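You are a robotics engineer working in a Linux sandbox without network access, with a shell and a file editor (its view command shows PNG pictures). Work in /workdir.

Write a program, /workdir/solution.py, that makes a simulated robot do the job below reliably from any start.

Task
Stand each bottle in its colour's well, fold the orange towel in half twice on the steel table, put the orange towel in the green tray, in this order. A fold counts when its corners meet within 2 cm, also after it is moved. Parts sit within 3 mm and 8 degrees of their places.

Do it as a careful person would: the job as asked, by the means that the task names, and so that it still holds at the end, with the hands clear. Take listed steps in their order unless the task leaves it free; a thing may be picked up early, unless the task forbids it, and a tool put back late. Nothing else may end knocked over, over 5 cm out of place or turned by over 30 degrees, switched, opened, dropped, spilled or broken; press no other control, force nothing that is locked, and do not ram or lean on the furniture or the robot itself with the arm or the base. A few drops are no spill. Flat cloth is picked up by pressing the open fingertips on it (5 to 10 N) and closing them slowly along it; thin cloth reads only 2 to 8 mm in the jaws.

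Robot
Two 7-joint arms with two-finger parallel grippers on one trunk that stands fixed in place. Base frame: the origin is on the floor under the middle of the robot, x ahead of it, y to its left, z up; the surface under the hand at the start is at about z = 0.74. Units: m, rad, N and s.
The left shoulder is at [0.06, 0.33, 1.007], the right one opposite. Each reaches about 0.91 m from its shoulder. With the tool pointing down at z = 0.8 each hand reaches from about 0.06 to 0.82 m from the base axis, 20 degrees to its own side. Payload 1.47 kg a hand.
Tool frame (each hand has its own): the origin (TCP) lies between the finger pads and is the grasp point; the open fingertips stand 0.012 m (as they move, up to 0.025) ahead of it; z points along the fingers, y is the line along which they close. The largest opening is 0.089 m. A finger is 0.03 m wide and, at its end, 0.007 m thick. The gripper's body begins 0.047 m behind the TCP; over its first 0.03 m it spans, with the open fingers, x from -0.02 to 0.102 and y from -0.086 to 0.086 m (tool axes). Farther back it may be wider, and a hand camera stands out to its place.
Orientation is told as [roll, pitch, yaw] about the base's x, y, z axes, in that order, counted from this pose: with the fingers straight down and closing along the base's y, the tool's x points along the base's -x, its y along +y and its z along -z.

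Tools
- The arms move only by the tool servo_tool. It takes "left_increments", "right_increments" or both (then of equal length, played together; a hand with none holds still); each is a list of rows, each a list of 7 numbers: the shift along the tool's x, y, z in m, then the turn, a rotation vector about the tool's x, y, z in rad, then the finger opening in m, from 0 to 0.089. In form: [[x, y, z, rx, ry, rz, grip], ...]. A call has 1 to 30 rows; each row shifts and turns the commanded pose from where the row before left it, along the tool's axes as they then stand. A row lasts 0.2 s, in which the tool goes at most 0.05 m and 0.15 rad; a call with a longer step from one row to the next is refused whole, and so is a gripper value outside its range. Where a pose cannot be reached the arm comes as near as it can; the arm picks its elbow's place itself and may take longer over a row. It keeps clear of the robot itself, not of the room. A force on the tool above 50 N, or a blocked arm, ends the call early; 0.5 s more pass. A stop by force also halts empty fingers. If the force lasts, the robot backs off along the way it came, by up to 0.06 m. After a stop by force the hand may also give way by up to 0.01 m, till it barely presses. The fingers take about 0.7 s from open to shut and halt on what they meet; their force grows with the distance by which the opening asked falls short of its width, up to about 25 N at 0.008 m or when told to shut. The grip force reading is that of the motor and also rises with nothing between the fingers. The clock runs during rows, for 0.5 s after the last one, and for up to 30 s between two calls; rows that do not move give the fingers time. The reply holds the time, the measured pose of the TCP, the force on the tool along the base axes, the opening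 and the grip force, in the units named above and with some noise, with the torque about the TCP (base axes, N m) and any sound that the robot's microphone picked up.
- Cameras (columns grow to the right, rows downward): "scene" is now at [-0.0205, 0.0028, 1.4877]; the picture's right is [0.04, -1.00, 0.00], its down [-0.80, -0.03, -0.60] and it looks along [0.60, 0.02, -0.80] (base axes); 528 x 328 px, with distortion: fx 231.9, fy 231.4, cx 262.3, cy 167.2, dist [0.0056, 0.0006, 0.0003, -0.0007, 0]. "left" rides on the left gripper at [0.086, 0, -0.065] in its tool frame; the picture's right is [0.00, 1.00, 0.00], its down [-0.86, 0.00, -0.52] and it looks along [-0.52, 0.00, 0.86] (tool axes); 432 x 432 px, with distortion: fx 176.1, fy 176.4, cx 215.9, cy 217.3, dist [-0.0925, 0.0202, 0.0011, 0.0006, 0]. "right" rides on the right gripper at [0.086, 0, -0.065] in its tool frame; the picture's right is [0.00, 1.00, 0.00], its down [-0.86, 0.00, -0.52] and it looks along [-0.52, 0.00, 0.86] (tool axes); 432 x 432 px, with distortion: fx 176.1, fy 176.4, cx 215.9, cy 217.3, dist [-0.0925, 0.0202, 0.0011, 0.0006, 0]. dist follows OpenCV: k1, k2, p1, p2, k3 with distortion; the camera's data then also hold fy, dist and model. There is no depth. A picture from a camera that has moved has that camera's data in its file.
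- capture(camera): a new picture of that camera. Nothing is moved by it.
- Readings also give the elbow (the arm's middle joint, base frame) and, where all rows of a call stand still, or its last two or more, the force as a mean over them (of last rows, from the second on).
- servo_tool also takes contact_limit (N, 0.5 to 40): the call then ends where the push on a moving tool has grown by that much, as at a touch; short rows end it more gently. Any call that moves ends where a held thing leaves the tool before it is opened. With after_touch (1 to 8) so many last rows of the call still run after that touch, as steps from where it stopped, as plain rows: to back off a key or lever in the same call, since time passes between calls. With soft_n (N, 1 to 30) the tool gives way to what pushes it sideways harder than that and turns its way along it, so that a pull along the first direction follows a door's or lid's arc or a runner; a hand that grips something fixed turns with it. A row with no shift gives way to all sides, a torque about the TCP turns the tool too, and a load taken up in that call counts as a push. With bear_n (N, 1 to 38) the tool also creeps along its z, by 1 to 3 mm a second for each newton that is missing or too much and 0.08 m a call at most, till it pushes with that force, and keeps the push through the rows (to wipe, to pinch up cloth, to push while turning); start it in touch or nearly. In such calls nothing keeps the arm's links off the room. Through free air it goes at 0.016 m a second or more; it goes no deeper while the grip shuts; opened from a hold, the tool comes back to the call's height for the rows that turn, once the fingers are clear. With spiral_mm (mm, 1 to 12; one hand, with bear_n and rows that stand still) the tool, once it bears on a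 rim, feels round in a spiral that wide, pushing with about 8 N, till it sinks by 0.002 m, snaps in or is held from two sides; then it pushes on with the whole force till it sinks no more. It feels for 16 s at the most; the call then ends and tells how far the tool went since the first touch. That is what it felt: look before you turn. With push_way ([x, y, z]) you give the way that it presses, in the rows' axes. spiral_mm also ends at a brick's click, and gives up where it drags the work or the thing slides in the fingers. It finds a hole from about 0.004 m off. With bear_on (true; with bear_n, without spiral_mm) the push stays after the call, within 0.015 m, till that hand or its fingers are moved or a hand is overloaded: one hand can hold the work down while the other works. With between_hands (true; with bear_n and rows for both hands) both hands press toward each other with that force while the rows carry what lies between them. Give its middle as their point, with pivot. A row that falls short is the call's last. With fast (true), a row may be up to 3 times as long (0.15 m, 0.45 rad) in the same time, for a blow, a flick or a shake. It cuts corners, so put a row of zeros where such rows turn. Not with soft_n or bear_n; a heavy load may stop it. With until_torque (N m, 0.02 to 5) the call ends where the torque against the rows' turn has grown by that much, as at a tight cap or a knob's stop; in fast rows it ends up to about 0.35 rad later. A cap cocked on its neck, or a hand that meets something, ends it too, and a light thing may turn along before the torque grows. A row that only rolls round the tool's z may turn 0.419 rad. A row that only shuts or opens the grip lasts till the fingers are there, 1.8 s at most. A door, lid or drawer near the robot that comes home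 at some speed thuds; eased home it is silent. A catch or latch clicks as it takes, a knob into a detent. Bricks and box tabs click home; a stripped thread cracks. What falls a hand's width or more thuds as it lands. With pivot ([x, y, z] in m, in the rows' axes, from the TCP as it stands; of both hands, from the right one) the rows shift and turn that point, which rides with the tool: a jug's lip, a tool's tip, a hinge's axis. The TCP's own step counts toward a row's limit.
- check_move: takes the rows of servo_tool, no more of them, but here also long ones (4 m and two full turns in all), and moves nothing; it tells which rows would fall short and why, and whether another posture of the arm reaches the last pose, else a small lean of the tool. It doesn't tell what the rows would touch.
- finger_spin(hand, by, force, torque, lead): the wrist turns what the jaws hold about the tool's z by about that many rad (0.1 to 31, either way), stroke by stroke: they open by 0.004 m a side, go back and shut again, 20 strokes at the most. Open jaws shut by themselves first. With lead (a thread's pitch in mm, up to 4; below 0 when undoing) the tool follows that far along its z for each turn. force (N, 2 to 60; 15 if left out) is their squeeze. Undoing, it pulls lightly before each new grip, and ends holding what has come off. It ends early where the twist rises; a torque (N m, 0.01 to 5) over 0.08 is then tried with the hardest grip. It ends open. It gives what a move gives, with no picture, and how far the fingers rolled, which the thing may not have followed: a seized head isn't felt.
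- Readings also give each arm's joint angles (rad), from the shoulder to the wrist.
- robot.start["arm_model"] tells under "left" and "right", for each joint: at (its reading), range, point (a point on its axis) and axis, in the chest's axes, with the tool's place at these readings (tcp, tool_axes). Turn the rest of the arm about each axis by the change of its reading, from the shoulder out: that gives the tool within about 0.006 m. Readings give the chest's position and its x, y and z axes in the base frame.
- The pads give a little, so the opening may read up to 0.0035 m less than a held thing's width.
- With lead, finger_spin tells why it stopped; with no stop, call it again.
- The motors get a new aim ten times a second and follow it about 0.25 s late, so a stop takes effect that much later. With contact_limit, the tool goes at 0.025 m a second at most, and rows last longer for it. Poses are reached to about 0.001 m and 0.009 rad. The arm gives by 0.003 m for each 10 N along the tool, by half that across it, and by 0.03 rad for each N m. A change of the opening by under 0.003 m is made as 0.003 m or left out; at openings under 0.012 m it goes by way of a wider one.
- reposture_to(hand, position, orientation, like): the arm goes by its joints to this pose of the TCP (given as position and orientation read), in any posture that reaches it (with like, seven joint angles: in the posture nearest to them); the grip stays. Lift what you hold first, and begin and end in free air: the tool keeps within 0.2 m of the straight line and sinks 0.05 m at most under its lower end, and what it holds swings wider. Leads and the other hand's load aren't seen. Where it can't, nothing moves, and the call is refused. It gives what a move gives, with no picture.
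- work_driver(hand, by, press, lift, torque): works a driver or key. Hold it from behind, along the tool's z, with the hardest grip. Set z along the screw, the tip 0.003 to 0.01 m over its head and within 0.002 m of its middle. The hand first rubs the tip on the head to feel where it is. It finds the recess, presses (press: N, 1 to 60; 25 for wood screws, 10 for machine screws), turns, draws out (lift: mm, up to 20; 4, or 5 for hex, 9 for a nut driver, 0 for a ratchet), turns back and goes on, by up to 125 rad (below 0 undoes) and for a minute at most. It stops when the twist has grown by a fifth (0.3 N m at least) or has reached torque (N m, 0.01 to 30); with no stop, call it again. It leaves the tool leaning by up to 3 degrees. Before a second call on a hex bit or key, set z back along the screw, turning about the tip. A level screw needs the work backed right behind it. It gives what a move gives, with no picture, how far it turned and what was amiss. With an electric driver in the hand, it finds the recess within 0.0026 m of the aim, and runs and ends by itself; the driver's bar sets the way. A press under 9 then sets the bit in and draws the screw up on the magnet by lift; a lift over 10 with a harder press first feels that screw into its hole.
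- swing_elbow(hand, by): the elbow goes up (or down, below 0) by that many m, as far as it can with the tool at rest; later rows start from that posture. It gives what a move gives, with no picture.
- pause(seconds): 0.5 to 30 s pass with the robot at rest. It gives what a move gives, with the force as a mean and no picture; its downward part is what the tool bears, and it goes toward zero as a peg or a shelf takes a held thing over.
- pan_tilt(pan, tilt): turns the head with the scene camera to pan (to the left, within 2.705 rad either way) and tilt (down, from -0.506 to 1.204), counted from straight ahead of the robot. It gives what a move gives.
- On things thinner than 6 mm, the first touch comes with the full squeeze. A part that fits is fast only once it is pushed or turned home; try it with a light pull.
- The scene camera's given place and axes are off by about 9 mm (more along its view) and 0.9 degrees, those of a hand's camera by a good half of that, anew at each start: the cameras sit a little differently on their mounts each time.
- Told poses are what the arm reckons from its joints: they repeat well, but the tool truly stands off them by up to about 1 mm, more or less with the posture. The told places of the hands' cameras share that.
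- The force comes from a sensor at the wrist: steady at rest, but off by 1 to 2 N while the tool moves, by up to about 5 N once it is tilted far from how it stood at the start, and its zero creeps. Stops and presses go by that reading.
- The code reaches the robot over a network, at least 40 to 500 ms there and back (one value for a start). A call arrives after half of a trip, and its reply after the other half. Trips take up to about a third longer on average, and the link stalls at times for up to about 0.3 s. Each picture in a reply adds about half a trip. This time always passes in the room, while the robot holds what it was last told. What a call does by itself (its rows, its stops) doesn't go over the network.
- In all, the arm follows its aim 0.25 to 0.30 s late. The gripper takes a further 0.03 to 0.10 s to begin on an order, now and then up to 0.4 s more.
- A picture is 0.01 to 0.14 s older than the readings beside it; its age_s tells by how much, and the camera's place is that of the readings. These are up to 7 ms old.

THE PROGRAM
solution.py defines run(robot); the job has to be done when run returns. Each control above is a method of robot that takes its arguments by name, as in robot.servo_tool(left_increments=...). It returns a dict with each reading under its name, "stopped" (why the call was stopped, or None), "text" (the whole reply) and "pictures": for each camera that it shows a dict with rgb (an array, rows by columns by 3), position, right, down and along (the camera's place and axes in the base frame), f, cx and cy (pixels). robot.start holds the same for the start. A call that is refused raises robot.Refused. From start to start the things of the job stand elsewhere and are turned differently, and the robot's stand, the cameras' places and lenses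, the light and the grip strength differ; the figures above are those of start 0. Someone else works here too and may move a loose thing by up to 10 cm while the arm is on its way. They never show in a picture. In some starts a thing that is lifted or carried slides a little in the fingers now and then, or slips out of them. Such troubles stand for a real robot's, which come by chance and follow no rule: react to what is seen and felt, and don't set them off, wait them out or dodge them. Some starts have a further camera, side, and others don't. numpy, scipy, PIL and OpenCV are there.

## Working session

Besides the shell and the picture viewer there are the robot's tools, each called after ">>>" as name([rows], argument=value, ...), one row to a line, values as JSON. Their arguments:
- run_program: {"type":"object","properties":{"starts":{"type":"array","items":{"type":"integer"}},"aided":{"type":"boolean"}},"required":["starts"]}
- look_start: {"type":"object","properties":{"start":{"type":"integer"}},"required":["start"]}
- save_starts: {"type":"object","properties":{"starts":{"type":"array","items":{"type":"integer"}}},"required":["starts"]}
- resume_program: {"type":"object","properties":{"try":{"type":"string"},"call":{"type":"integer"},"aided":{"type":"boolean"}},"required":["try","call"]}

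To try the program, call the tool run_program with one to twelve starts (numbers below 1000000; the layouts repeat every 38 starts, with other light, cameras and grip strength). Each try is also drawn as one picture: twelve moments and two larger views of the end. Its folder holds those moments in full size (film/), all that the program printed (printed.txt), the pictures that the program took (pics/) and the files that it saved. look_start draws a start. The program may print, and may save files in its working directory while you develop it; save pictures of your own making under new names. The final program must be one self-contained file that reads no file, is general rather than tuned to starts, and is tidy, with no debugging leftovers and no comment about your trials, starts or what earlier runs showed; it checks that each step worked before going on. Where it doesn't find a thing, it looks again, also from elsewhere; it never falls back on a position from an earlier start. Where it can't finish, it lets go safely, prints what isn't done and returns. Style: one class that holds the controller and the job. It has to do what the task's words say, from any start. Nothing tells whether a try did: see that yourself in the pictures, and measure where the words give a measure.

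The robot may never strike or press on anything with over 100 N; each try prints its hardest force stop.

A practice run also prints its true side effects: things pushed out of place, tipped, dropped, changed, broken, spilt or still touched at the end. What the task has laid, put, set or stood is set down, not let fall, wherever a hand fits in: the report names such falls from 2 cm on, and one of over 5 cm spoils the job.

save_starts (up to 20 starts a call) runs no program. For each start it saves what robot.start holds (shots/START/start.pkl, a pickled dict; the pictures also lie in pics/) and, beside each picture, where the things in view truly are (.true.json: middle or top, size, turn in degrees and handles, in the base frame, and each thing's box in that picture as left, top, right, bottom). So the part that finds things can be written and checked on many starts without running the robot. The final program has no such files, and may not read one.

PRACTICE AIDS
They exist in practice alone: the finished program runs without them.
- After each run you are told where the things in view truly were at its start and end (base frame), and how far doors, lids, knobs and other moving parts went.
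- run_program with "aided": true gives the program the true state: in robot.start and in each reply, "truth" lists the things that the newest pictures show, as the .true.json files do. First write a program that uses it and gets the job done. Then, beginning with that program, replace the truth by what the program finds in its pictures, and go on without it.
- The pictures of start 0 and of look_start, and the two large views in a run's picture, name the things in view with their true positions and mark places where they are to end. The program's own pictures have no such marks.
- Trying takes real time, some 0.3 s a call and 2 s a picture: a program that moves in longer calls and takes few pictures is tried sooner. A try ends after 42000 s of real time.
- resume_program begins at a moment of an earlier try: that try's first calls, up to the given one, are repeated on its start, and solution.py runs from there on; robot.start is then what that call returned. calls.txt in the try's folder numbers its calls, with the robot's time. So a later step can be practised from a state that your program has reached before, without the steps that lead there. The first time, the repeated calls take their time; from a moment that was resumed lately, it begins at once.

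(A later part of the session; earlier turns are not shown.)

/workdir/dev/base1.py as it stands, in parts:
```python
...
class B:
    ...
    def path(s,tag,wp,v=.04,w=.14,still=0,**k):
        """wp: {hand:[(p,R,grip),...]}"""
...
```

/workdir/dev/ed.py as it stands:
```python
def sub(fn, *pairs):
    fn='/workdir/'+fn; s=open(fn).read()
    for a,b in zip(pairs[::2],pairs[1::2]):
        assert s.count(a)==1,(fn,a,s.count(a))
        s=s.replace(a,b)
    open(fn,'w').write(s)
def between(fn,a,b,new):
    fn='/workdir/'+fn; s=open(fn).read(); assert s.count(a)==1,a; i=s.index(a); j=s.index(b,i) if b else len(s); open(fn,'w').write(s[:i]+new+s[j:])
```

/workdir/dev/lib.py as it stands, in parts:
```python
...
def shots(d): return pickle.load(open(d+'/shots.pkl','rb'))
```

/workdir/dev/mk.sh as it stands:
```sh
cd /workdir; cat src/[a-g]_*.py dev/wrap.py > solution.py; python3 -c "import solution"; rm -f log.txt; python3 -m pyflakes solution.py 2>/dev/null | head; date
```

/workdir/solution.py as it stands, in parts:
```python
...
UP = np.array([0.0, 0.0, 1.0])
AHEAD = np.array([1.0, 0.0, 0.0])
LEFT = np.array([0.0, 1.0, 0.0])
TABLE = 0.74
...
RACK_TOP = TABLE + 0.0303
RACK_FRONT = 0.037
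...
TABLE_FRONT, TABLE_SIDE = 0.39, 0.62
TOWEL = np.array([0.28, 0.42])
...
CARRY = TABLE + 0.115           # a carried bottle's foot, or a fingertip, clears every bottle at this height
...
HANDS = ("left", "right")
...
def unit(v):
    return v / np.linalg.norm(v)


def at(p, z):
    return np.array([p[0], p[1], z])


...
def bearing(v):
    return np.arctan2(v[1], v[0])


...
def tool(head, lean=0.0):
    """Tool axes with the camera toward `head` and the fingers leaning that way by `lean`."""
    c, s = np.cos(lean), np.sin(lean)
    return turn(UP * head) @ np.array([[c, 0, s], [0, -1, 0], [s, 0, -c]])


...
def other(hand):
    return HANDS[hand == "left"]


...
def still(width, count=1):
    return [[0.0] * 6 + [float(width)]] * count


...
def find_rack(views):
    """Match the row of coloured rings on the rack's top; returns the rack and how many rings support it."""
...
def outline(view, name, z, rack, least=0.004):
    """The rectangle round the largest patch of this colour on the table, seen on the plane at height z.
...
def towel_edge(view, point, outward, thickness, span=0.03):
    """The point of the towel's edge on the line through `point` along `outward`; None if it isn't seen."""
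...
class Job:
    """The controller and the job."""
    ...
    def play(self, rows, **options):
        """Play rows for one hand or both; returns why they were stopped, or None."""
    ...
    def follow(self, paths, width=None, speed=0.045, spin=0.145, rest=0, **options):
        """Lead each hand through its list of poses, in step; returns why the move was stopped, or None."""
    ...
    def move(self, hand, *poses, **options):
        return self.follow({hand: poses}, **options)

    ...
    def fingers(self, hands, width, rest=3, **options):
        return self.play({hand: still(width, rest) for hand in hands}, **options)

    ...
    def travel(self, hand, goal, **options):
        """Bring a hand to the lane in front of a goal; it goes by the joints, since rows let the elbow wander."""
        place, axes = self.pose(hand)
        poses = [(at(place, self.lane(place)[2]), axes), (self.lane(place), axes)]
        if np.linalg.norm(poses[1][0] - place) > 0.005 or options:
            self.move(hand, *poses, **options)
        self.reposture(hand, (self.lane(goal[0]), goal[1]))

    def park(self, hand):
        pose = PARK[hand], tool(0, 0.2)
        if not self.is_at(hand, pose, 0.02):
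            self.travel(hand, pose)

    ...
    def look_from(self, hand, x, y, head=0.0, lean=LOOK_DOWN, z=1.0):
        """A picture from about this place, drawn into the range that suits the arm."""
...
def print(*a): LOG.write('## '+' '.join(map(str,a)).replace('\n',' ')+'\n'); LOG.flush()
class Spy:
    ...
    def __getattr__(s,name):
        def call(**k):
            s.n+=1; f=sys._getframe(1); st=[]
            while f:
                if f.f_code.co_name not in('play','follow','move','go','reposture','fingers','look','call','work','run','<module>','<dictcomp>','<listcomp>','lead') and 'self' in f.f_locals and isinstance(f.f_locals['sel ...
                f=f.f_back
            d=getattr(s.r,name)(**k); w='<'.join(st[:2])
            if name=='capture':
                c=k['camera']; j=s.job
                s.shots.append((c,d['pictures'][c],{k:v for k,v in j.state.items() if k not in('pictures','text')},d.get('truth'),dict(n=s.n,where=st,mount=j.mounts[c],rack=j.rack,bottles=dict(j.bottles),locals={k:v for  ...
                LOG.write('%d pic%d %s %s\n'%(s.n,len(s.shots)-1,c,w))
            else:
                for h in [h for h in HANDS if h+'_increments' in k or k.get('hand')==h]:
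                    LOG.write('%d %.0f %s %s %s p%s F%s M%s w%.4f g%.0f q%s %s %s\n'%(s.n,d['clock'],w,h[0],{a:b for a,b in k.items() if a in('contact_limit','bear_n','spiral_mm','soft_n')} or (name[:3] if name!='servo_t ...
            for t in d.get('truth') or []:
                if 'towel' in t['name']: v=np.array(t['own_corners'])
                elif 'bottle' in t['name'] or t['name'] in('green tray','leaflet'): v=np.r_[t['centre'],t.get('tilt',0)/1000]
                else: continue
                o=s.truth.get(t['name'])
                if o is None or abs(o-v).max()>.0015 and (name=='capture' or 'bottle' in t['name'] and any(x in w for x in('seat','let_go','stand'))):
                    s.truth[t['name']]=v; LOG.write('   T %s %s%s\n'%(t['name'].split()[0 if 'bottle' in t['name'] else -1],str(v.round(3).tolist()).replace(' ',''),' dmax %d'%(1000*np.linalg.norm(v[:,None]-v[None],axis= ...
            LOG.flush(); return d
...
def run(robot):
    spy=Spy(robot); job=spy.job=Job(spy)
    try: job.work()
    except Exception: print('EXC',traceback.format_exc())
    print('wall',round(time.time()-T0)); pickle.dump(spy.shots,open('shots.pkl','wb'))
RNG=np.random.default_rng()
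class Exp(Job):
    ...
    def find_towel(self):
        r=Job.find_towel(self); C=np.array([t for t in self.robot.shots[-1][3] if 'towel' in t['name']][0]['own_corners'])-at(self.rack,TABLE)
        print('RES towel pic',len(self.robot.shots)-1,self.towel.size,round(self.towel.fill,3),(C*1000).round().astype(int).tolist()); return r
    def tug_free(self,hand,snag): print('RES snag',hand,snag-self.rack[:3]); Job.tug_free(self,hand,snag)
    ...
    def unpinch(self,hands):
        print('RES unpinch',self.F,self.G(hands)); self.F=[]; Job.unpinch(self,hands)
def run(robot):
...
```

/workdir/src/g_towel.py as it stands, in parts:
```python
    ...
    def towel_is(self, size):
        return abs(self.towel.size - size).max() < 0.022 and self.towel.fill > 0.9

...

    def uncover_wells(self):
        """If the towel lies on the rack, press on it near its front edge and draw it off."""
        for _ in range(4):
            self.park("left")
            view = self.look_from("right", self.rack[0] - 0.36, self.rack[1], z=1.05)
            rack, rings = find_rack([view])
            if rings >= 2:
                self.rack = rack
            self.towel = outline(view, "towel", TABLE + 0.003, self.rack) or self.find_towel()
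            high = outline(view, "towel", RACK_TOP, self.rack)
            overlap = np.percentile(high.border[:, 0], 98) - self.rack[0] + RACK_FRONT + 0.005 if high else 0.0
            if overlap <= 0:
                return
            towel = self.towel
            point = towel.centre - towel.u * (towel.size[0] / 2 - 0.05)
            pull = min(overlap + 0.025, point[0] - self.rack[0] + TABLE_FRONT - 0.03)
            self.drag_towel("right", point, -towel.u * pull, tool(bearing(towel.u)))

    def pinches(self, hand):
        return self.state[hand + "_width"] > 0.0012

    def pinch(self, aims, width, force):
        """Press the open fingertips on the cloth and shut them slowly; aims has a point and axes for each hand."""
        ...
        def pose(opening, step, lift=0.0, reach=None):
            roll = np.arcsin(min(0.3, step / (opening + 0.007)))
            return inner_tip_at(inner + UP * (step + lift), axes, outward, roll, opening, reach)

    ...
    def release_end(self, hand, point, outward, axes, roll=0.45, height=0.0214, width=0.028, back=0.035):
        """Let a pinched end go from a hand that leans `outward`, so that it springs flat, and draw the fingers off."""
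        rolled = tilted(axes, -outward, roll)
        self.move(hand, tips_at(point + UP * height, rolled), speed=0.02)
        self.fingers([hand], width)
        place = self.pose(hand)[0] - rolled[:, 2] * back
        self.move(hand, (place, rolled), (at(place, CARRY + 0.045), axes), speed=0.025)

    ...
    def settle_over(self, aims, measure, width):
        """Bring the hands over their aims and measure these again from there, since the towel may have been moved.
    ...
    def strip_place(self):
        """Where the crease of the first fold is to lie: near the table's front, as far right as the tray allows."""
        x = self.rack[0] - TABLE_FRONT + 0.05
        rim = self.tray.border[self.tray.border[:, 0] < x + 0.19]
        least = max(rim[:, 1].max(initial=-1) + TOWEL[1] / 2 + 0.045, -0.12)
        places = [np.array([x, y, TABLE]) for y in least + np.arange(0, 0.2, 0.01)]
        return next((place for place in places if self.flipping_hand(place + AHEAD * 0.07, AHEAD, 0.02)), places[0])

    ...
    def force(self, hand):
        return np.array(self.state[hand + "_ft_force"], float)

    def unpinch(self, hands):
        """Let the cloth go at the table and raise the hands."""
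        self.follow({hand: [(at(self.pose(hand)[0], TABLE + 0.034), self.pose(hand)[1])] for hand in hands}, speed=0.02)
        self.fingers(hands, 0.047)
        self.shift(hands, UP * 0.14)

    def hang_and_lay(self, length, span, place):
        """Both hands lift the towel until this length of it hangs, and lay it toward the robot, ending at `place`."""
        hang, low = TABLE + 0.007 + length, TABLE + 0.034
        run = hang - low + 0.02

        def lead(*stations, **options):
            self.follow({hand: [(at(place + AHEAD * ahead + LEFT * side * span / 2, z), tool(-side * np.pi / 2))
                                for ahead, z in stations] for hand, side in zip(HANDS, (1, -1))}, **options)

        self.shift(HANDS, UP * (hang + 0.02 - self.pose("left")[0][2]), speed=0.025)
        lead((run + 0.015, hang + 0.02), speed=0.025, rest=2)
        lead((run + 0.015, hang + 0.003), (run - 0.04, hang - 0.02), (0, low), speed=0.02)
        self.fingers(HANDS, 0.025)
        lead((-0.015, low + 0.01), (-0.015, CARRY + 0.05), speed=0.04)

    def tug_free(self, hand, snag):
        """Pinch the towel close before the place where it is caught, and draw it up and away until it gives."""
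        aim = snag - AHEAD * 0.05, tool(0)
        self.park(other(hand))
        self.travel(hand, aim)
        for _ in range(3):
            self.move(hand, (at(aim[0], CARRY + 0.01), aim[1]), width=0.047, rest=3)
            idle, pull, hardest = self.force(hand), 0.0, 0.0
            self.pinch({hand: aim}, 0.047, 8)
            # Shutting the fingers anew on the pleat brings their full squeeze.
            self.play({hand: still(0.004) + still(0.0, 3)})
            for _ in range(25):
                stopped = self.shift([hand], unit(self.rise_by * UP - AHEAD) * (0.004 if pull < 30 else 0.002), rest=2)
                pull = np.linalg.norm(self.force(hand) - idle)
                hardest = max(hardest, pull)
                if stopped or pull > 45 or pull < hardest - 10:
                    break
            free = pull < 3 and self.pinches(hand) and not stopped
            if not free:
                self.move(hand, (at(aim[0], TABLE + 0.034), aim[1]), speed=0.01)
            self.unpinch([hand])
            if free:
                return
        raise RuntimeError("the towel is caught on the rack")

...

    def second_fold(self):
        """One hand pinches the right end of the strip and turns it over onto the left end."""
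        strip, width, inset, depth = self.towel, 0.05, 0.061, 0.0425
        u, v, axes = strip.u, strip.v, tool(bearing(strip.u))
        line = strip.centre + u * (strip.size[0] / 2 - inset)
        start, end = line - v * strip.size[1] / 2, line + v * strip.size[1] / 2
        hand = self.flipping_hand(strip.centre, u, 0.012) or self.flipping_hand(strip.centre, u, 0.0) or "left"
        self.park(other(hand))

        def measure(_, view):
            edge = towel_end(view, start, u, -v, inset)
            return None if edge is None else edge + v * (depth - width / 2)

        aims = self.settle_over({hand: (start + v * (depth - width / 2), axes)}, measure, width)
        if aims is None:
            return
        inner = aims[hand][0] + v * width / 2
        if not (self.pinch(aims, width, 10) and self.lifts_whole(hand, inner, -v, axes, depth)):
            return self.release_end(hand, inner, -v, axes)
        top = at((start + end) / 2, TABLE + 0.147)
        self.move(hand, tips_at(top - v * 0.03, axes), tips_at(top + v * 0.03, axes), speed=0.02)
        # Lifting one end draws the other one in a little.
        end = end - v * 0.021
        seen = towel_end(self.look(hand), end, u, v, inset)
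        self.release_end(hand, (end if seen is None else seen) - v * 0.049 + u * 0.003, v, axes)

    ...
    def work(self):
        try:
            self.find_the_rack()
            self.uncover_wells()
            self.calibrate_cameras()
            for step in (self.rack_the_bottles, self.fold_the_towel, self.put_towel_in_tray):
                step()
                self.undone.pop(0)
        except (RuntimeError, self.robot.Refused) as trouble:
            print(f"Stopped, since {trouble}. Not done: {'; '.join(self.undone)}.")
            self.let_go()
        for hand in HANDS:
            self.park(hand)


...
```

View /workdir/dev/a.png

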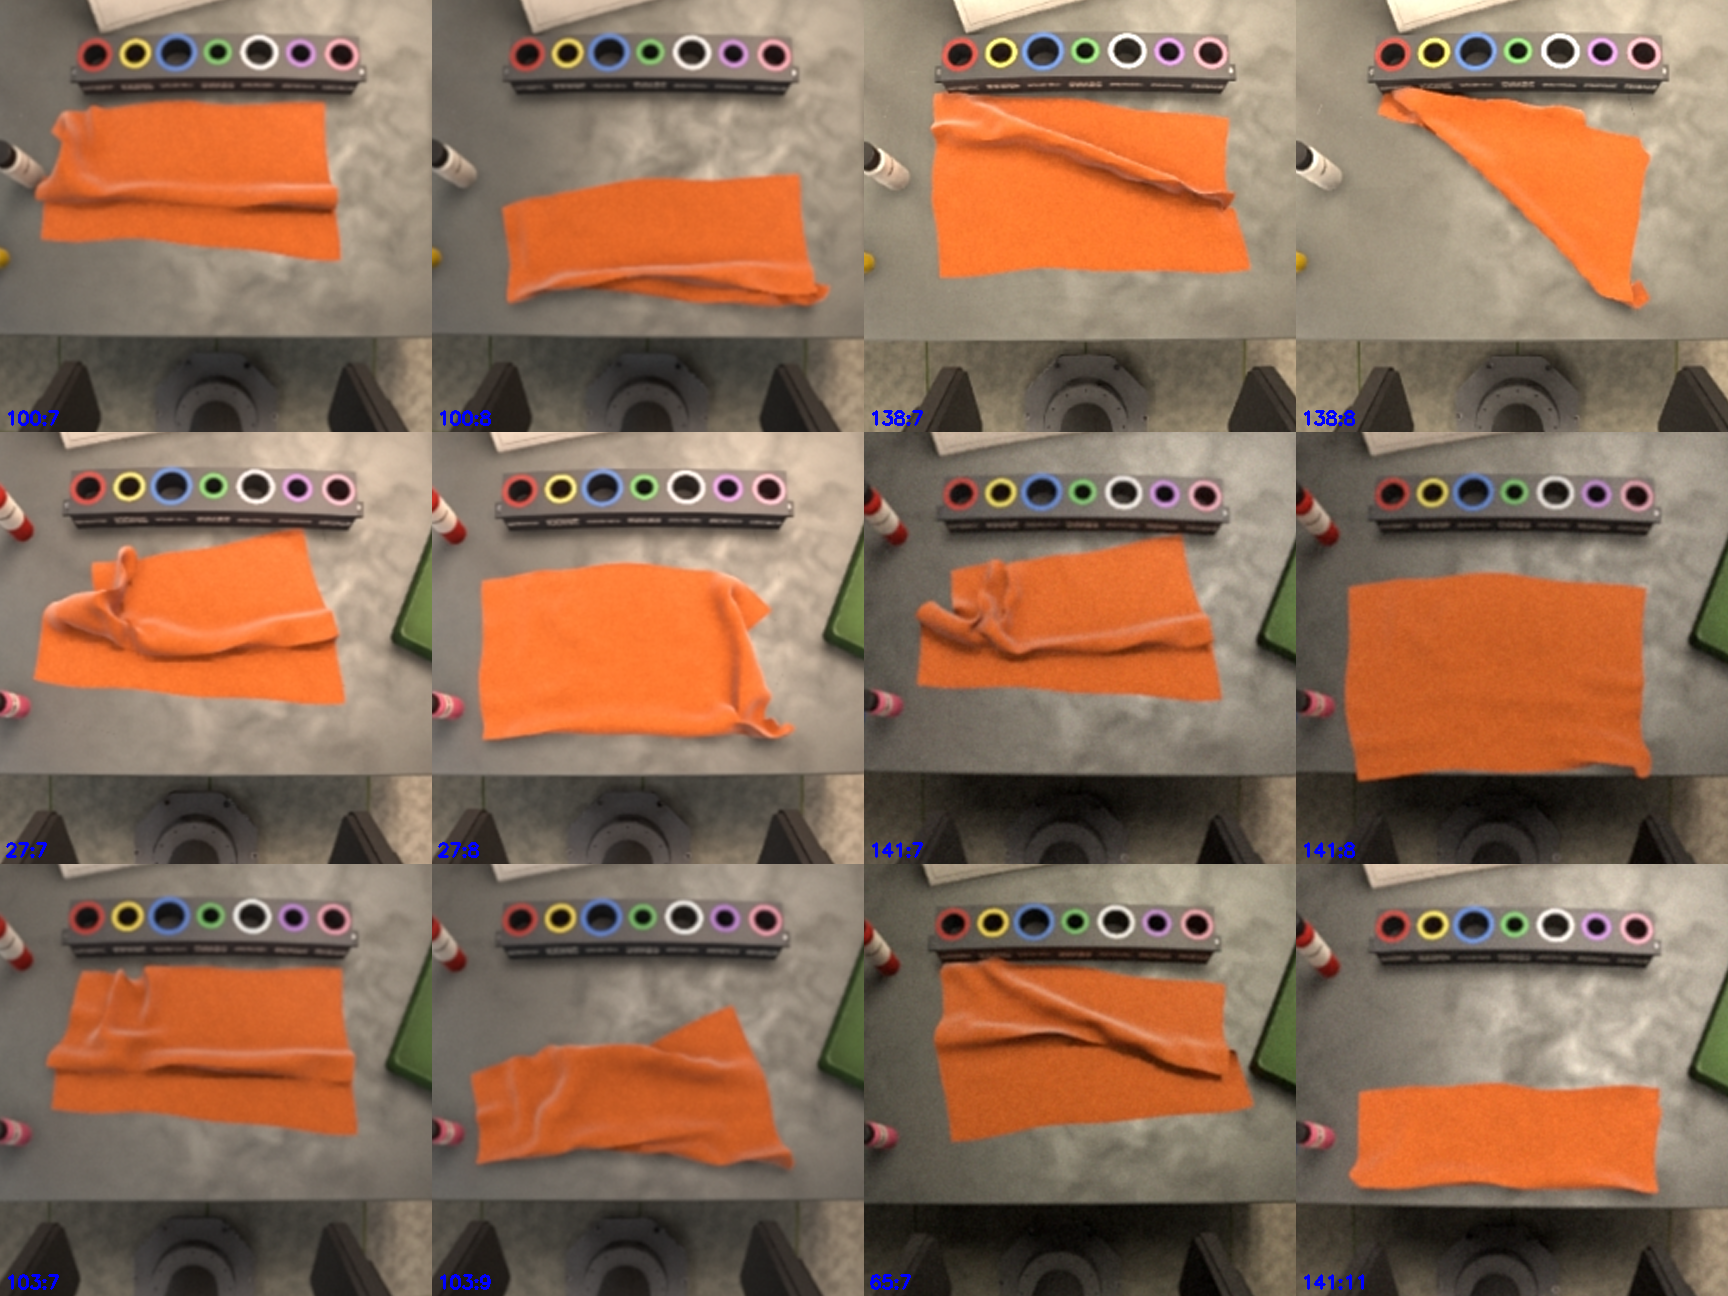

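```bash
cd /workdir; python3 - <<'E'
import sys; sys.path.insert(0,'dev')
from ed import *
between('src/g_towel.py','    def uncover_wells','    def pinches','''    def clear_the_rack(self):
        """If the towel lies on the rack or against it, draw it off by its front edge; if it clings, tug it free."""
        drags = 0
        for _ in range(8):
            self.park("left")
            view = self.look_from("right", self.rack[0] - 0.36, self.rack[1], z=1.05)
            rack, rings = find_rack([view])
            if rings >= 2:
                self.rack = rack
            towel = self.towel = outline(view, "towel", TABLE + 0.003, self.rack) or self.find_towel()
            face, high = self.rack[0] - RACK_FRONT, outline(view, "towel", RACK_TOP, self.rack)
            overlap = np.percentile(high.border[:, 0], 98) - face + 0.005 if high else 0.0
            touching = towel.border[(towel.border[:, 0] > face - 0.005) & (abs(towel.border[:, 1] - self.rack[1]) < 0.19)]
            if overlap > 0:
                aside = 0.0
            elif len(touching) > 2:
                aside = np.clip((np.median(touching, 0) - towel.centre) @ towel.v, -0.14, 0.14)
                drags += 1
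            else:
                return
            point = towel.centre - towel.u * (towel.size[0] / 2 - 0.05) + towel.v * aside
            pull = min(max(overlap, 0) + 0.025, point[0] - self.rack[0] + TABLE_FRONT - 0.03)
            if drags <= 2:
                self.drag_towel("right", point, -towel.u * pull, tool(bearing(towel.u)))
            else:
                self.tug_free(point + towel.u * (face - 0.05 - point[0]))

''')
between('src/g_towel.py','    def hang_and_lay','    def second_fold','''    def tug_free(self, point):
        """Pinch the towel at `point`, close before where it is caught, and draw it up and away until it gives."""
        hand, axes = "left" if point[1] > 0 else "right", tool(0)
        self.park(other(hand))
        self.travel(hand, (point, axes))
        self.move(hand, (at(point, CARRY + 0.01), axes), width=0.047, rest=3)
        idle, pull, hardest = self.force(hand), 0.0, 0.0
        self.pinch({hand: (point, axes)}, 0.047, 8)
        # Shutting the fingers anew brings their full squeeze, and a twist winds the cloth round one of them.
        self.play({hand: still(0.004) + still(0.0, 3)})
        self.move(hand, (at(point, TABLE + 0.036), tool(-self.twist if hand == "left" else self.twist)))
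        for _ in range(25):
            stopped = self.shift([hand], unit(0.6 * UP - AHEAD) * (0.004 if pull < 30 else 0.002), rest=2)
            pull = np.linalg.norm(self.force(hand) - idle)
            hardest = max(hardest, pull)
            if stopped or pull > 45 or pull < hardest - 10:
                break
        self.unpinch({hand: (point - AHEAD * 0.02 * (pull < 3), axes)})

    def hang_and_lay(self, length, span, place):
        """Both hands lift the towel until this length of it hangs, and lay it toward the robot, ending at `place`."""
        hang = TABLE + 0.007 + length
        run = hang - place[2] + 0.02

        def lead(*stations, **options):
            self.follow({hand: [(at(place + AHEAD * ahead + LEFT * side * span / 2, z), tool(-side * np.pi / 2))
                                for ahead, z in stations] for hand, side in zip(HANDS, (1, -1))}, **options)

        self.shift(HANDS, UP * (hang + 0.02 - self.pose("left")[0][2]), speed=0.025)
        lead((run + 0.015, hang + 0.02), speed=0.025, rest=2)
        lead((run + 0.015, hang + 0.003), (run - 0.04, hang - 0.02), (0, place[2]), speed=0.02)

    def spread_towel(self):
        """Both hands lift the rumpled towel by its front corners and lay it out flat."""
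        towel, flap, inset = self.towel, self.flap, 0.035
        corners = [at(towel.border[np.argmax(towel.border @ (way - towel.u))], TABLE) for way in (towel.v, -towel.v)]
        v = unit(corners[0] - corners[1])
        aims = {hand: (corner + np.cross(v, UP) * flap - way * inset, tool(bearing(-way)))
                for hand, corner, way in zip(HANDS, corners, (v, -v))}
        self.park("right")
        for hand, aim in aims.items():
            self.travel(hand, aim)
        if not self.pinch(aims, 0.047, 7):
            return self.unpinch(aims)
        self.hang_and_lay(TOWEL[0] - flap, TOWEL[1] - 2 * inset - 0.005, self.strip_place() + AHEAD * (flap + 0.013) + UP * self.low)
        self.let_spread()

    def first_fold(self):
        """Both hands lift the towel by its middle line, so that it hangs doubled, and lay it down toward the robot."""
        towel, width, half = self.towel, 0.047, TOWEL[0] / 2
        u, outward = towel.u, {"left": towel.v, "right": -towel.v}

        def measure(hand, view):
            side = towel.centre + outward[hand] * towel.size[1] / 2
            edge = towel_edge(view, side, outward[hand], 0.002)
            ends = [towel_edge(view, side - outward[hand] * 0.03 + s * u * half, s * u, 0.002) for s in (-1, 1)]
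            if edge is None or any(end is None for end in ends):
                return None
            return edge - outward[hand] * 0.02 + u * (((ends[0] + ends[1]) / 2 - edge) @ u)

        self.park("right")
        aims = {hand: (towel.centre + way * (towel.size[1] / 2 - 0.02), tool(bearing(-way))) for hand, way in outward.items()}
        aims = self.settle_over(aims, measure, width)
        if aims is None:
            return
        if not self.pinch(aims, width, 7):
            return self.unpinch(aims)
        self.hang_and_lay(half, np.linalg.norm(self.pose("left")[0] - self.pose("right")[0]), self.strip_place() + UP * 0.034)
        self.fingers(HANDS, 0.025)
        self.shift(HANDS, UP * 0.01 - AHEAD * 0.015, UP * 0.13 - AHEAD * 0.015, speed=0.04)

''')
between('src/g_towel.py','    def unpinch','    def tug_free','''    def unpinch(self, aims):
        """Bring the cloth down to the aims, let it go and raise the hands."""
        self.follow({hand: [(at(point, TABLE + 0.034), axes)] for hand, (point, axes) in aims.items()}, speed=0.015)
        self.fingers(aims, 0.047)
        self.shift(aims, UP * 0.14)

''')
sub('src/g_towel.py','self.uncover_wells()','self.clear_the_rack()')
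E
cat > dev/exp28.py <<'E'
RNG=np.random.default_rng()
class Exp(Job):
    twist=float(RNG.choice([.6,1.1]))
    def rack_the_bottles(self): print('RES twist',self.twist)
    def calibrate_cameras(self): pass
    def put_towel_in_tray(self): pass
    def G(self,hands): return [(self.state[h+'_width'],self.state[h+'_gripper_force']) for h in hands]
    def C(self): return ((np.array([t for t in self.robot.shots[-1][3] if 'towel' in t['name']][0]['own_corners'])-at(self.rack,TABLE))*1000).round().astype(int).tolist()
    def find_towel(self):
        r=Job.find_towel(self); print('RES towel pic',len(self.robot.shots)-1,self.towel.size,round(self.towel.fill,3),self.C()); return r
    def drag_towel(self,hand,point,*a): print('RES drag',point-self.rack[:3],self.C()); Job.drag_towel(self,hand,point,*a)
    def tug_free(self,p): print('RES tug',p-self.rack[:3],'pic',len(self.robot.shots)-1,self.C()); Job.tug_free(self,p)
    F=[]
    def shift(self,hands,*a,**k):
        r=Job.shift(self,hands,*a,**k)
        if k.get('rest')==2: self.F.append(int(np.linalg.norm(self.force(hands[0]))) if not r else r[25:60])
        return r
    def unpinch(self,hands):
        print('RES unpinch',self.F,self.G(hands)); self.F=[]; Job.unpinch(self,hands)
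    def let_spread(self):
        if self.kind=='C':
            for hand in HANDS:
                p,a=self.pose(hand); self.release_end(hand,at(p,TABLE),-AHEAD,a,width=.03,back=.045)
        else:
            self.fingers(HANDS,.025 if self.kind=='B' else .047)
            self.shift(HANDS, UP * 0.01 - AHEAD * 0.015, UP * 0.13 - AHEAD * 0.015, speed=0.04)
    def fold_the_towel(self):
        self.find_towel()
        for self.kind in RNG.permutation(list('BCD')):
            if self.towel.size.prod()<.6*TOWEL.prod(): break
            self.flap,self.low={'B':(.028,.034),'C':(.035,.046),'D':(.028,.052)}[self.kind]
            print('RES spread',self.kind); self.spread_towel(); self.find_towel()
        if self.towel_is(TOWEL): self.first_fold(); self.find_towel()
def run(robot):
    spy=Spy(robot); job=spy.job=Exp(spy)
    try: job.work()
    except Exception: print('EXC',traceback.format_exc())
    print('wall',round(time.time()-T0)); pickle.dump(spy.shots,open('shots.pkl','wb'))
E
sh dev/mk.sh; cat dev/exp28.py >> solution.py; python3 -c "import solution"; rm -f log.txt
```

```text
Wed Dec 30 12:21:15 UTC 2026
```

>>> run_program(starts=[24,62,100,138,27,65], aided=true)

```text
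start 24: the program ran to its end; ended at 547 s after 268 calls; force stops 0; side effects: none; picture: runs/028_start24/film.png
truly, at the start (base frame, m): red care bottle middle [0.743, 0.35, 0.784], turned 139.0 degrees; yellow care bottle middle [0.469, 0.305, 0.779], turned -21.0 degrees; blue care bottle middle [0.479, 0.417, 0.774], turned 2.0 degrees; green care bottle middle [0.562, 0.404, 0.787], turned -63.0 degrees; white care bottle middle [0.586, 0.26, 0.777], turned 17.0 degrees; purple care bottle middle [0.429, 0.36, 0.782], turned 44.0 degrees; pink care bottle middle [0.605, 0.487, 0.772], turned 114.0 degrees; orange towel middle [0.556, 0.016, 0.741], its own corners [[0.398, -0.191, 0.741], [0.677, -0.205, 0.741], [0.707, 0.213, 0.741], [0.429, 0.23, 0.741]], 100% lying open; steel table top [0.74, 0.0, 0.74], turned -90.0 degrees; tray top [0.612, -0.422, 0.744], turned -90.0 degrees; green tray middle [0.612, -0.422, 0.755], turned -90.0 degrees
truly, at the end (base frame, m): red care bottle middle [0.743, 0.35, 0.784], turned 139.0 degrees; yellow care bottle middle [0.469, 0.305, 0.779], turned -21.0 degrees; blue care bottle middle [0.479, 0.417, 0.774], turned 2.0 degrees; green care bottle middle [0.562, 0.404, 0.787], turned -63.0 degrees; white care bottle middle [0.593, 0.261, 0.777], turned 26.0 degrees; purple care bottle middle [0.429, 0.36, 0.782], turned 44.0 degrees; pink care bottle middle [0.605, 0.487, 0.772], turned 114.0 degrees; orange towel middle [0.598, -0.031, 0.745], its own corners [[0.447, -0.201, 0.741], [0.656, -0.191, 0.741], [0.681, 0.2, 0.742], [0.561, -0.041, 0.741]], 45% lying open; steel table top [0.74, 0.0, 0.74], turned -90.0 degrees; tray top [0.612, -0.422, 0.744], turned -90.0 degrees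; green tray middle [0.612, -0.422, 0.755], turned -90.0 degrees

start 62: the program ran to its end; ended at 455 s after 255 calls; force stops 1, the hardest at 50 N; side effects: none; picture: runs/028_start62/film.png
truly, at the start (base frame, m): red care bottle middle [0.743, 0.35, 0.784], turned 139.0 degrees; yellow care bottle middle [0.469, 0.305, 0.779], turned -21.0 degrees; blue care bottle middle [0.479, 0.417, 0.774], turned 2.0 degrees; green care bottle middle [0.562, 0.404, 0.787], turned -63.0 degrees; white care bottle middle [0.586, 0.26, 0.777], turned 17.0 degrees; purple care bottle middle [0.429, 0.36, 0.782], turned 44.0 degrees; pink care bottle middle [0.605, 0.487, 0.772], turned 114.0 degrees; orange towel middle [0.556, 0.016, 0.741], its own corners [[0.398, -0.191, 0.741], [0.677, -0.205, 0.741], [0.707, 0.213, 0.741], [0.429, 0.23, 0.741]], 100% lying open; steel table top [0.74, 0.0, 0.74], turned -90.0 degrees; tray top [0.612, -0.422, 0.744], turned -90.0 degrees
truly, at the end (base frame, m): red care bottle middle [0.743, 0.35, 0.784], turned 139.0 degrees; yellow care bottle middle [0.469, 0.305, 0.779], turned -21.0 degrees; blue care bottle middle [0.479, 0.417, 0.774], turned 2.0 degrees; green care bottle middle [0.562, 0.404, 0.787], turned -63.0 degrees; white care bottle middle [0.601, 0.265, 0.777], turned 17.0 degrees; purple care bottle middle [0.429, 0.36, 0.782], turned 44.0 degrees; pink care bottle middle [0.605, 0.487, 0.772], turned 114.0 degrees; orange towel middle [0.604, -0.027, 0.745], its own corners [[0.416, -0.198, 0.746], [0.643, -0.146, 0.741], [0.687, 0.207, 0.75], [0.55, -0.022, 0.741]], 47% lying open; steel table top [0.74, 0.0, 0.74], turned -90.0 degrees; tray top [0.612, -0.422, 0.744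], turned -90.0 degrees; green tray middle [0.612, -0.422, 0.755], turned -90.0 degrees

start 100: the program ran to its end; ended at 508 s after 264 calls; force stops 0; side effects: none; picture: runs/028_start100/film.png
truly, at the start (base frame, m): red care bottle middle [0.743, 0.35, 0.784], turned 139.0 degrees; yellow care bottle middle [0.469, 0.305, 0.779], turned -21.0 degrees; blue care bottle middle [0.479, 0.417, 0.774], turned 2.0 degrees; green care bottle middle [0.562, 0.404, 0.787], turned -63.0 degrees; white care bottle middle [0.586, 0.26, 0.777], turned 17.0 degrees; purple care bottle middle [0.429, 0.36, 0.782], turned 44.0 degrees; pink care bottle middle [0.605, 0.487, 0.772], turned 114.0 degrees; orange towel middle [0.556, 0.016, 0.741], its own corners [[0.398, -0.191, 0.741], [0.677, -0.205, 0.741], [0.707, 0.213, 0.741], [0.429, 0.23, 0.741]], 100% lying open; steel table top [0.74, 0.0, 0.74], turned -90.0 degrees; tray top [0.612, -0.422, 0.744], turned -90.0 degrees; green tray middle [0.612, -0.422, 0.755], turned -90.0 degrees
truly, at the end (base frame, m): red care bottle middle [0.743, 0.35, 0.784], turned 139.0 degrees; yellow care bottle middle [0.469, 0.305, 0.779], turned -21.0 degrees; blue care bottle middle [0.479, 0.417, 0.774], turned 2.0 degrees; green care bottle middle [0.562, 0.404, 0.787], turned -63.0 degrees; white care bottle middle [0.591, 0.263, 0.777], turned 18.0 degrees; purple care bottle middle [0.429, 0.36, 0.782], turned 44.0 degrees; pink care bottle middle [0.605, 0.487, 0.772], turned 114.0 degrees; orange towel middle [0.492, -0.011, 0.747], its own corners [[0.456, -0.234, 0.741], [0.628, -0.195, 0.741], [0.552, 0.204, 0.742], [0.458, 0.143, 0.759]], 66% lying open; steel table top [0.74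, 0.0, 0.74], turned -90.0 degrees; tray top [0.612, -0.422, 0.744], turned -90.0 degrees; green tray middle [0.612, -0.422, 0.755], turned -90.0 degrees

start 138: the program ran to its end; ended at 435 s after 237 calls; force stops 1, the hardest at 60 N; side effects: none; picture: runs/028_start138/film.png
truly, at the start (base frame, m): red care bottle middle [0.743, 0.35, 0.784], turned 139.0 degrees; yellow care bottle middle [0.469, 0.305, 0.779], turned -21.0 degrees; blue care bottle middle [0.479, 0.417, 0.774], turned 2.0 degrees; green care bottle middle [0.562, 0.404, 0.787], turned -63.0 degrees; white care bottle middle [0.586, 0.26, 0.777], turned 17.0 degrees; purple care bottle middle [0.429, 0.36, 0.782], turned 44.0 degrees; pink care bottle middle [0.605, 0.487, 0.772], turned 114.0 degrees; orange towel middle [0.556, 0.016, 0.741], its own corners [[0.398, -0.191, 0.741], [0.677, -0.205, 0.741], [0.707, 0.213, 0.741], [0.429, 0.23, 0.741]], 100% lying open; steel table top [0.74, 0.0, 0.74], turned -90.0 degrees; tray top [0.612, -0.422, 0.744], turned -90.0 degrees
truly, at the end (base frame, m): red care bottle middle [0.743, 0.35, 0.784], turned 139.0 degrees; yellow care bottle middle [0.469, 0.305, 0.779], turned -21.0 degrees; blue care bottle middle [0.479, 0.417, 0.774], turned 2.0 degrees; green care bottle middle [0.562, 0.404, 0.787], turned -63.0 degrees; white care bottle middle [0.586, 0.26, 0.777], turned 17.0 degrees; purple care bottle middle [0.429, 0.36, 0.782], turned 44.0 degrees; pink care bottle middle [0.605, 0.487, 0.772], turned 114.0 degrees; orange towel middle [0.563, 0.11, 0.75], its own corners [[0.372, -0.016, 0.741], [0.586, -0.022, 0.75], [0.68, 0.177, 0.745], [0.593, 0.244, 0.741]], 51% lying open;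 steel table top [0.74, 0.0, 0.74], turned -90.0 degrees; tray top [0.612, -0.422, 0.744], turned -90.0 degrees; green tray middle [0.612, -0.422, 0.755], turned -90.0 degrees

start 27: the program ran to its end; ended at 357 s after 185 calls; force stops 0; side effects: none; picture: runs/028_start27/film.png
truly, at the start (base frame, m): red care bottle middle [0.703, 0.218, 0.784], turned -55.0 degrees; yellow care bottle middle [0.451, 0.405, 0.779], turned 15.0 degrees; blue care bottle middle [0.438, 0.275, 0.774], turned 81.0 degrees; green care bottle middle [0.491, 0.297, 0.787], turned -90.0 degrees; white care bottle middle [0.513, 0.364, 0.777], turned 171.0 degrees; purple care bottle middle [0.583, 0.441, 0.782], turned 49.0 degrees; pink care bottle middle [0.452, 0.211, 0.772], turned 20.0 degrees; orange towel middle [0.556, -0.052, 0.741], its own corners [[0.398, -0.258, 0.741], [0.678, -0.273, 0.741], [0.702, 0.14, 0.75], [0.429, 0.163, 0.741]], 100% lying open; steel table top [0.74, -0.05, 0.74], turned -90.0 degrees; tray top [0.629, -0.445, 0.744], turned -113.0 degrees; green tray middle [0.629, -0.445, 0.755], turned -113.0 degrees
truly, at the end (base frame, m): red care bottle middle [0.703, 0.218, 0.784], turned -55.0 degrees; yellow care bottle middle [0.451, 0.405, 0.779], turned 15.0 degrees; blue care bottle middle [0.438, 0.275, 0.774], turned 81.0 degrees; green care bottle middle [0.491, 0.297, 0.787], turned -90.0 degrees; white care bottle middle [0.513, 0.364, 0.777], turned 171.0 degrees; purple care bottle middle [0.583, 0.441, 0.782], turned 49.0 degrees; pink care bottle middle [0.452, 0.211, 0.772], turned 20.0 degrees; orange towel middle [0.496, -0.018, 0.746], its own corners [[0.423, -0.244, 0.749], [0.63, -0.21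, 0.741], [0.602, 0.195, 0.741], [0.471, 0.152, 0.741]], 78% lying open; steel table top [0.74, -0.05, 0.74], turned -90.0 degrees; tray top [0.629, -0.445, 0.744], turned -113.0 degrees; green tray middle [0.629, -0.445, 0.755], turned -113.0 degrees

start 65: the program ran to its end; ended at 489 s after 271 calls; force stops 0; side effects: none; picture: runs/028_start65/film.png
truly, at the start (base frame, m): red care bottle middle [0.702, 0.218, 0.784], turned -55.0 degrees; yellow care bottle middle [0.451, 0.406, 0.779], turned 15.0 degrees; blue care bottle middle [0.438, 0.275, 0.774], turned 81.0 degrees; green care bottle middle [0.491, 0.297, 0.787], turned -90.0 degrees; white care bottle middle [0.513, 0.365, 0.777], turned 171.0 degrees; purple care bottle middle [0.583, 0.441, 0.782], turned 49.0 degrees; pink care bottle middle [0.452, 0.211, 0.772], turned 20.0 degrees; orange towel middle [0.556, -0.051, 0.741], its own corners [[0.398, -0.258, 0.741], [0.678, -0.273, 0.741], [0.702, 0.14, 0.75], [0.429, 0.163, 0.741]], 100% lying open; steel table top [0.74, -0.05, 0.74], turned -90.0 degrees; tray top [0.63, -0.445, 0.744], turned -113.0 degrees
truly, at the end (base frame, m): red care bottle middle [0.702, 0.218, 0.784], turned -55.0 degrees; yellow care bottle middle [0.451, 0.406, 0.779], turned 15.0 degrees; blue care bottle middle [0.438, 0.275, 0.774], turned 81.0 degrees; green care bottle middle [0.491, 0.297, 0.787], turned -90.0 degrees; white care bottle middle [0.513, 0.365, 0.777], turned 171.0 degrees; purple care bottle middle [0.583, 0.441, 0.782], turned 49.0 degrees; pink care bottle middle [0.451, 0.212, 0.772], turned 19.0 degrees; orange towel middle [0.523, -0.04, 0.745], its own corners [[0.41, -0.244, 0.741], [0.628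, -0.261, 0.741], [0.671, 0.153, 0.741], [0.4, 0.161, 0.741]], 86% lying open; steel table top [0.74, -0.05, 0.74], turned -90.0 degrees; tray top [0.63, -0.445, 0.744], turned -113.0 degrees; green tray middle [0.63, -0.445, 0.755], turned -113.0 degrees
```

```bash
cd /workdir; for s in 24 62 100 138 27 65; do echo "== $s"; grep -E "RES|EXC|Stopped" runs/028_start$s/log.txt | sed 's/## RES//; s/, /,/g' | cut -c1-200; done
```

```text
== 24
 drag [-0.2646  0.1067 -0.0303] [[-346,-191,1],[-67,-205,1],[-37,213,1],[-315,230,1]]
 drag [-0.2617  0.1666 -0.0303] [[-354,-182,1],[-74,-193,1],[-38,214,2],[-308,233,1]]
 tug [-0.0882  0.1519 -0.0303] pic 4 [[-355,-179,1],[-75,-189,1],[-40,213,5],[-313,236,1]]
 unpinch [18,19,22,25,27,29,33,34,36,38,39,38,8] [(0.0043,27.7)]
 tug [-0.0873  0.041  -0.0303] pic 5 [[-328,-132,1],[-48,-136,1],[-38,203,13],[-247,277,1]]
 unpinch [0,0,0,0,0,0,0,0,0,0,0,0,0,0,0,0,0,0,0,0,1,2,3,4,5] [(0.0023,27.8)]
 tug [-0.0896  0.0964 -0.0303] pic 6 [[-309,-133,1],[-55,-35,1],[-37,203,13],[-263,273,1]]
 unpinch [13,14,14,14,15,7,8,9,10,13,15,17,20,21,24,27,29,31,32,33,34,35,37,39,40] [(0.0066,27.9)]
 tug [-0.0876  0.1195 -0.0303] pic 7 [[-313,-126,1],[-42,-72,1],[-49,194,33],[-250,279,1]]
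 unpinch [15,14,15,17,18,19,21,24,26,29,31,32,34,35,37,38,40,25] [(0.0086,28.0)]
 tug [-0.0871  0.023  -0.0303] pic 8 [[-302,-106,1],[-42,-41,1],[-51,193,32],[-223,278,1]]
 unpinch [0,0,0,0,0,0,0,0,0,0,0,0,0,0,0,0,0,0,0,0,0,0,0,0,0] [(0.0023,27.8)]
 tug [-0.0883  0.1269 -0.0303] pic 9 [[-307,-112,1],[-42,-43,1],[-51,194,31],[-223,279,1]]
 unpinch [15,16,18,20,22,24,27,29,30,31,32,32,34,35,35,35,36,17] [(0.0043,27.9)]
 twist 1.1
 towel pic 10 [0.2526 0.3192] 0.942 [[-335,-99,1],[-57,-69,1],[-53,198,26],[-193,270,1]]
 spread C
 towel pic 11 [0.1502 0.4043] 0.808 [[-297,-201,1],[-88,-191,1],[-63,200,2],[-183,-41,1]]
== 62
 drag [-0.2684  0.1092 -0.0303] [[-342,-201,1],[-63,-215,1],[-33,203,1],[-311,220,1]]
 drag [-0.2645  0.1738 -0.0303] [[-349,-191,1],[-69,-201,1],[-32,203,1],[-303,226,1]]
 tug [-0.0879  0.1555 -0.0303] pic 4 [[-349,-188,1],[-69,-199,1],[-37,204,1],[-308,228,1]]
 unpinch [18,22,24,28,32,33,34,33,28,16] [(0.0026,24.9)]
 tug [-0.0881  0.1108 -0.0303] pic 5 [[-336,-165,1],[-56,-175,1],[-42,194,13],[-279,252,1]]
 unpinch [4,4,5,7,8,11,13,15,18,21,24,27,31,32,34,36,37,35,37,'nd): the held thing left the tool; '] [(0.0,20.5)]
 tug [-0.0871 -0.0454 -0.0303] pic 6 [[-309,-151,1],[-38,-112,1],[-31,195,13],[-285,264,1]]
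 unpinch [0,0,0,0,0,0,0,0,0,0,0,0,0,0,0,0,0,0,0,0,0,0,0,0,0] [(0.0019,24.9)]
 tug [-0.0886  0.1325 -0.0303] pic 7 [[-324,-160,1],[-98,-54,2],[-32,196,13],[-288,256,1]]
 unpinch [14,15,17,19,20,23,25,28,10] [(0.0026,25.0)]
 tug [-0.0883  0.1421 -0.0303] pic 8 [[-325,-138,1],[-86,-60,2],[-40,198,12],[-252,273,1]]
 unpinch [11,12,14,17,19,21,19,22,21,26,31,34,37,39,41,40,31,15] [(0.0035,24.8)]
 tug [-0.0886  0.1399 -0.0303] pic 9 [[-314,-117,1],[-76,-48,1],[-34,196,13],[-236,274,1]]
 unpinch [2,3,5,6,8,10,13,16,20,24,28,31,33,33,33,20] [(0.0035,25.1)]
 twist 0.6
 towel pic 10 [0.2488 0.3374] 0.969 [[-310,-113,1],[-75,-35,1],[-41,196,14],[-226,278,1]]
 spread B
 unpinch [] [(0.0,18.7),(0.0,20.4)]
 towel pic 11 [0.2491 0.3384] 0.964 [[-310,-113,1],[-75,-35,1],[-41,196,14],[-226,278,1]]
 spread C
 towel pic 12 [0.147  0.3935] 0.895 [[-324,-206,6],[-97,-154,1],[-53,199,10],[-190,-30,1]]
== 100
 drag [-0.2655  0.1065 -0.0303] [[-350,-191,1],[-71,-205,1],[-41,213,1],[-319,230,1]]
 drag [-0.26    0.1694 -0.0303] [[-358,-179,1],[-78,-193,1],[-40,213,1],[-307,236,1]]
 tug [-0.0914  0.1454 -0.0303] pic 4 [[-390,-109,1],[-117,-172,1],[-41,215,1],[-301,151,3]]
 unpinch [5,6,8,9,11,13,15,17,20,23,25,28,30,32,33,34,34,29,30,24] [(0.004,26.5)]
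 tug [-0.0886  0.1731 -0.0303] pic 5 [[-359,-104,1],[-79,-121,1],[-61,208,2],[-276,237,1]]
 unpinch [0,1,1,2,3,4,1,3,5,7,8,4,6,9,8,'nd): the held thing left the tool; '] [(0.0,23.1)]
 tug [-0.0876  0.1582 -0.0303] pic 6 [[-343,-110,1],[-63,-106,1],[-46,207,25],[-244,293,1]]
 unpinch [8,9,8,10,12,16,18,21,24,28,32,35,37,38,0] [(0.004,28.2)]
 tug [-0.087   0.1639 -0.0303] pic 7 [[-332,-110,1],[-53,-78,1],[-53,163,1],[-241,290,1]]
 unpinch [0,0,0,0,0,0,0,0,0,0,0,0,0,0,0,0,0,0,0,0,0,0,0,0,0] [(0.0044,27.8)]
 tug [-0.0896 -0.0236 -0.0303] pic 8 [[-313,-110,1],[-46,-25,1],[-68,167,1],[-268,294,1]]
 unpinch [0,0,0,0,0,0,0,0,0,0,0,0,0,0,0,0,0,0,0,0,0,0,0,0,0] [(0.0029,8.0)]
 twist 0.6
 towel pic 10 [0.2438 0.3437] 0.935 [[-316,-117,1],[-65,-10,1],[-63,143,1],[-271,291,1]]
 spread D
 towel pic 11 [0.2697 0.3854] 0.973 [[-350,-235,1],[-93,-226,2],[-116,174,1],[-290,157,1]]
 spread B
 towel pic 12 [0.2343 0.4049] 0.932 [[-325,-237,5],[-86,-211,1],[-134,199,1],[-243,141,1]]
 spread C
 towel pic 13 [0.1969 0.3928] 0.933 [[-292,-234,1],[-120,-195,1],[-196,204,2],[-290,143,19]]
== 138
 drag [-0.2716  0.109  -0.0303] [[-352,-185,1],[-73,-199,1],[-43,219,1],[-321,236,1]]
 drag [-0.2684  0.1752 -0.0303] [[-360,-172,1],[-80,-185,1],[-43,222,1],[-311,242,1]]
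 tug [-0.0881  0.156  -0.0303] pic 4 [[-362,-171,1],[-83,-187,1],[-44,219,2],[-315,242,1]]
 unpinch [23,8] [(0.0025,19.3)]
 tug [-0.0871  0.0389 -0.0303] pic 5 [[-328,-119,1],[-48,-107,1],[-46,211,17],[-278,278,1]]
 unpinch [0,0,0,0,0,0,0,0,0,0,0,0,0,0,0,0,0,0,0,0,0,0,0,0,0] [(0.0029,19.6)]
 tug [-0.0884  0.156  -0.0303] pic 6 [[-308,-130,1],[-77,-36,37],[-45,212,13],[-279,279,1]]
 unpinch [22,22,23,24,24,26,29,16] [(0.0061,19.5)]
 tug [-0.0909  0.1792 -0.0303] pic 7 [[-310,-126,1],[-108,-59,14],[-52,209,16],[-255,284,1]]
 unpinch [5,7,9,9,12,15,19,23,29,34,37,40,0] [(0.0029,19.3)]
 tug [-0.0871  0.0783 -0.0303] pic 8 [[-326,-67,1],[-48,-53,10],[-66,178,1],[-127,235,1]]
 unpinch [0,0,0,0,0,0,0,0,0,0,0,0,0,0,0,0,0,0,0,0,0,0,0,0,0] [(0.0025,20.3)]
 tug [-0.0915  0.105  -0.0303] pic 9 [[-327,-45,1],[-85,-2,33],[-48,160,1],[-119,236,1]]
 unpinch [2,1,0,0,0,0,0,0,0,0,0,0,0,0,0,0,0,0,0,0,0,0,0,0,0] [(0.0036,19.4)]
 twist 1.1
 towel pic 10 [0.3213 0.2259] 0.809 [[-371,-30,1],[-157,-14,10],[-67,177,6],[-143,240,1]]
 spread C
 unpinch [] [(0.0036,19.5),(0.0,14.6)]
 towel pic 11 [0.2081 0.3198] 0.875 [[-378,-10,1],[-164,-16,10],[-70,183,5],[-157,250,1]]
== 27
 drag [-0.2687  0.0935 -0.0303] [[-346,-216,1],[-66,-231,1],[-42,182,10],[-315,205,1]]
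 drag [-0.2644  0.1532 -0.0303] [[-357,-203,1],[-78,-221,1],[-44,180,3],[-307,210,1]]
 tug [-0.0883  0.1241 -0.0303] pic 4 [[-358,-202,1],[-78,-221,1],[-44,177,1],[-314,213,1]]
 unpinch [14,20,25,26,30,31,25,31,29,32,34,37,40,30] [(0.002,27.5)]
 tug [-0.0874  0.0945 -0.0303] pic 5 [[-334,-171,1],[-53,-170,1],[-44,181,8],[-276,245,1]]
 unpinch [19,22,24,25,17,20,25,30,32,35,37,38,0] [(0.0023,27.7)]
 tug [-0.0872  0.1513 -0.0303] pic 6 [[-334,-176,1],[-54,-156,1],[-44,162,3],[-287,241,1]]
 unpinch [0,0,0,0,0,0,0,0,0,0,0,0,0,0,0,0,0,0,0,0,0,0,0,0,0] [(0.0026,27.5)]
 twist 0.6
 towel pic 8 [0.2825 0.3831] 0.91 [[-332,-181,1],[-53,-154,1],[-67,154,10],[-293,235,1]]
 spread C
 towel pic 9 [0.2723 0.4157] 0.97 [[-348,-193,18],[-91,-211,1],[-73,209,1],[-296,209,1]]
 spread B
 towel pic 10 [0.2647 0.4189] 0.977 [[-339,-196,16],[-90,-174,1],[-125,241,1],[-332,170,1]]
 spread D
 towel pic 11 [0.2122 0.4171] 0.984 [[-323,-202,9],[-116,-168,1],[-144,237,1],[-275,194,1]]
== 65
 drag [-0.2622  0.0976 -0.0303] [[-344,-216,1],[-64,-231,1],[-40,182,10],[-313,205,1]]
 drag [-0.2619  0.1351 -0.0303] [[-348,-209,1],[-68,-222,1],[-40,181,8],[-308,207,1]]
 tug [-0.0878  0.1241 -0.0303] pic 4 [[-349,-208,1],[-69,-220,1],[-40,179,1],[-311,207,1]]
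 unpinch [17,20,24,27,19,26,31,0] [(0.0023,26.4)]
 tug [-0.0872  0.1015 -0.0303] pic 5 [[-328,-163,1],[-47,-155,1],[-40,152,10],[-275,254,1]]
 unpinch [0,0,0,0,0,0,0,0,0,0,0,0,0,0,0,0,0,0,0,0,0,0,0,0,0] [(0.0101,24.5)]
 tug [-0.087   0.1185 -0.0303] pic 6 [[-316,-150,1],[-42,-90,1],[-41,120,3],[-269,259,1]]
 unpinch [0,0,0,0,0,0,0,0,0,0,0,0,0,0,0,0,0,0,0,0,0,0,0,0,0] [(0.0023,26.9)]
 tug [-0.0878 -0.0497 -0.0303] pic 7 [[-311,-137,1],[-40,-65,1],[-54,126,1],[-264,271,1]]
 unpinch [0,0,0,0,0,0,0,0,0,0,0,0,0,0,0,0,0,0,0,0,0,0,0,0,0] [(0.0023,27.6)]
 tug [-0.0884  0.1434 -0.0303] pic 8 [[-322,-141,1],[-57,-64,1],[-40,125,1],[-267,270,1]]
 unpinch [0,0,0,0,0,0,0,0,0,0,0,0,0,0,0,0,0,0,0,0,0,0,0,0,0] [(0.0023,26.6)]
 twist 1.1
 towel pic 10 [0.2609 0.3421] 0.902 [[-328,-134,1],[-54,-81,1],[-63,119,1],[-261,271,1]]
 spread C
 towel pic 11 [0.2697 0.4058] 0.985 [[-344,-199,1],[-86,-201,1],[-72,212,1],[-346,212,3]]
 spread D
 towel pic 12 [0.2688 0.4067] 0.974 [[-339,-212,5],[-93,-211,1],[-77,203,1],[-353,194,1]]
 spread B
 towel pic 13 [0.226  0.4117] 1.018 [[-334,-202,1],[-116,-219,1],[-73,195,1],[-344,203,1]]
```

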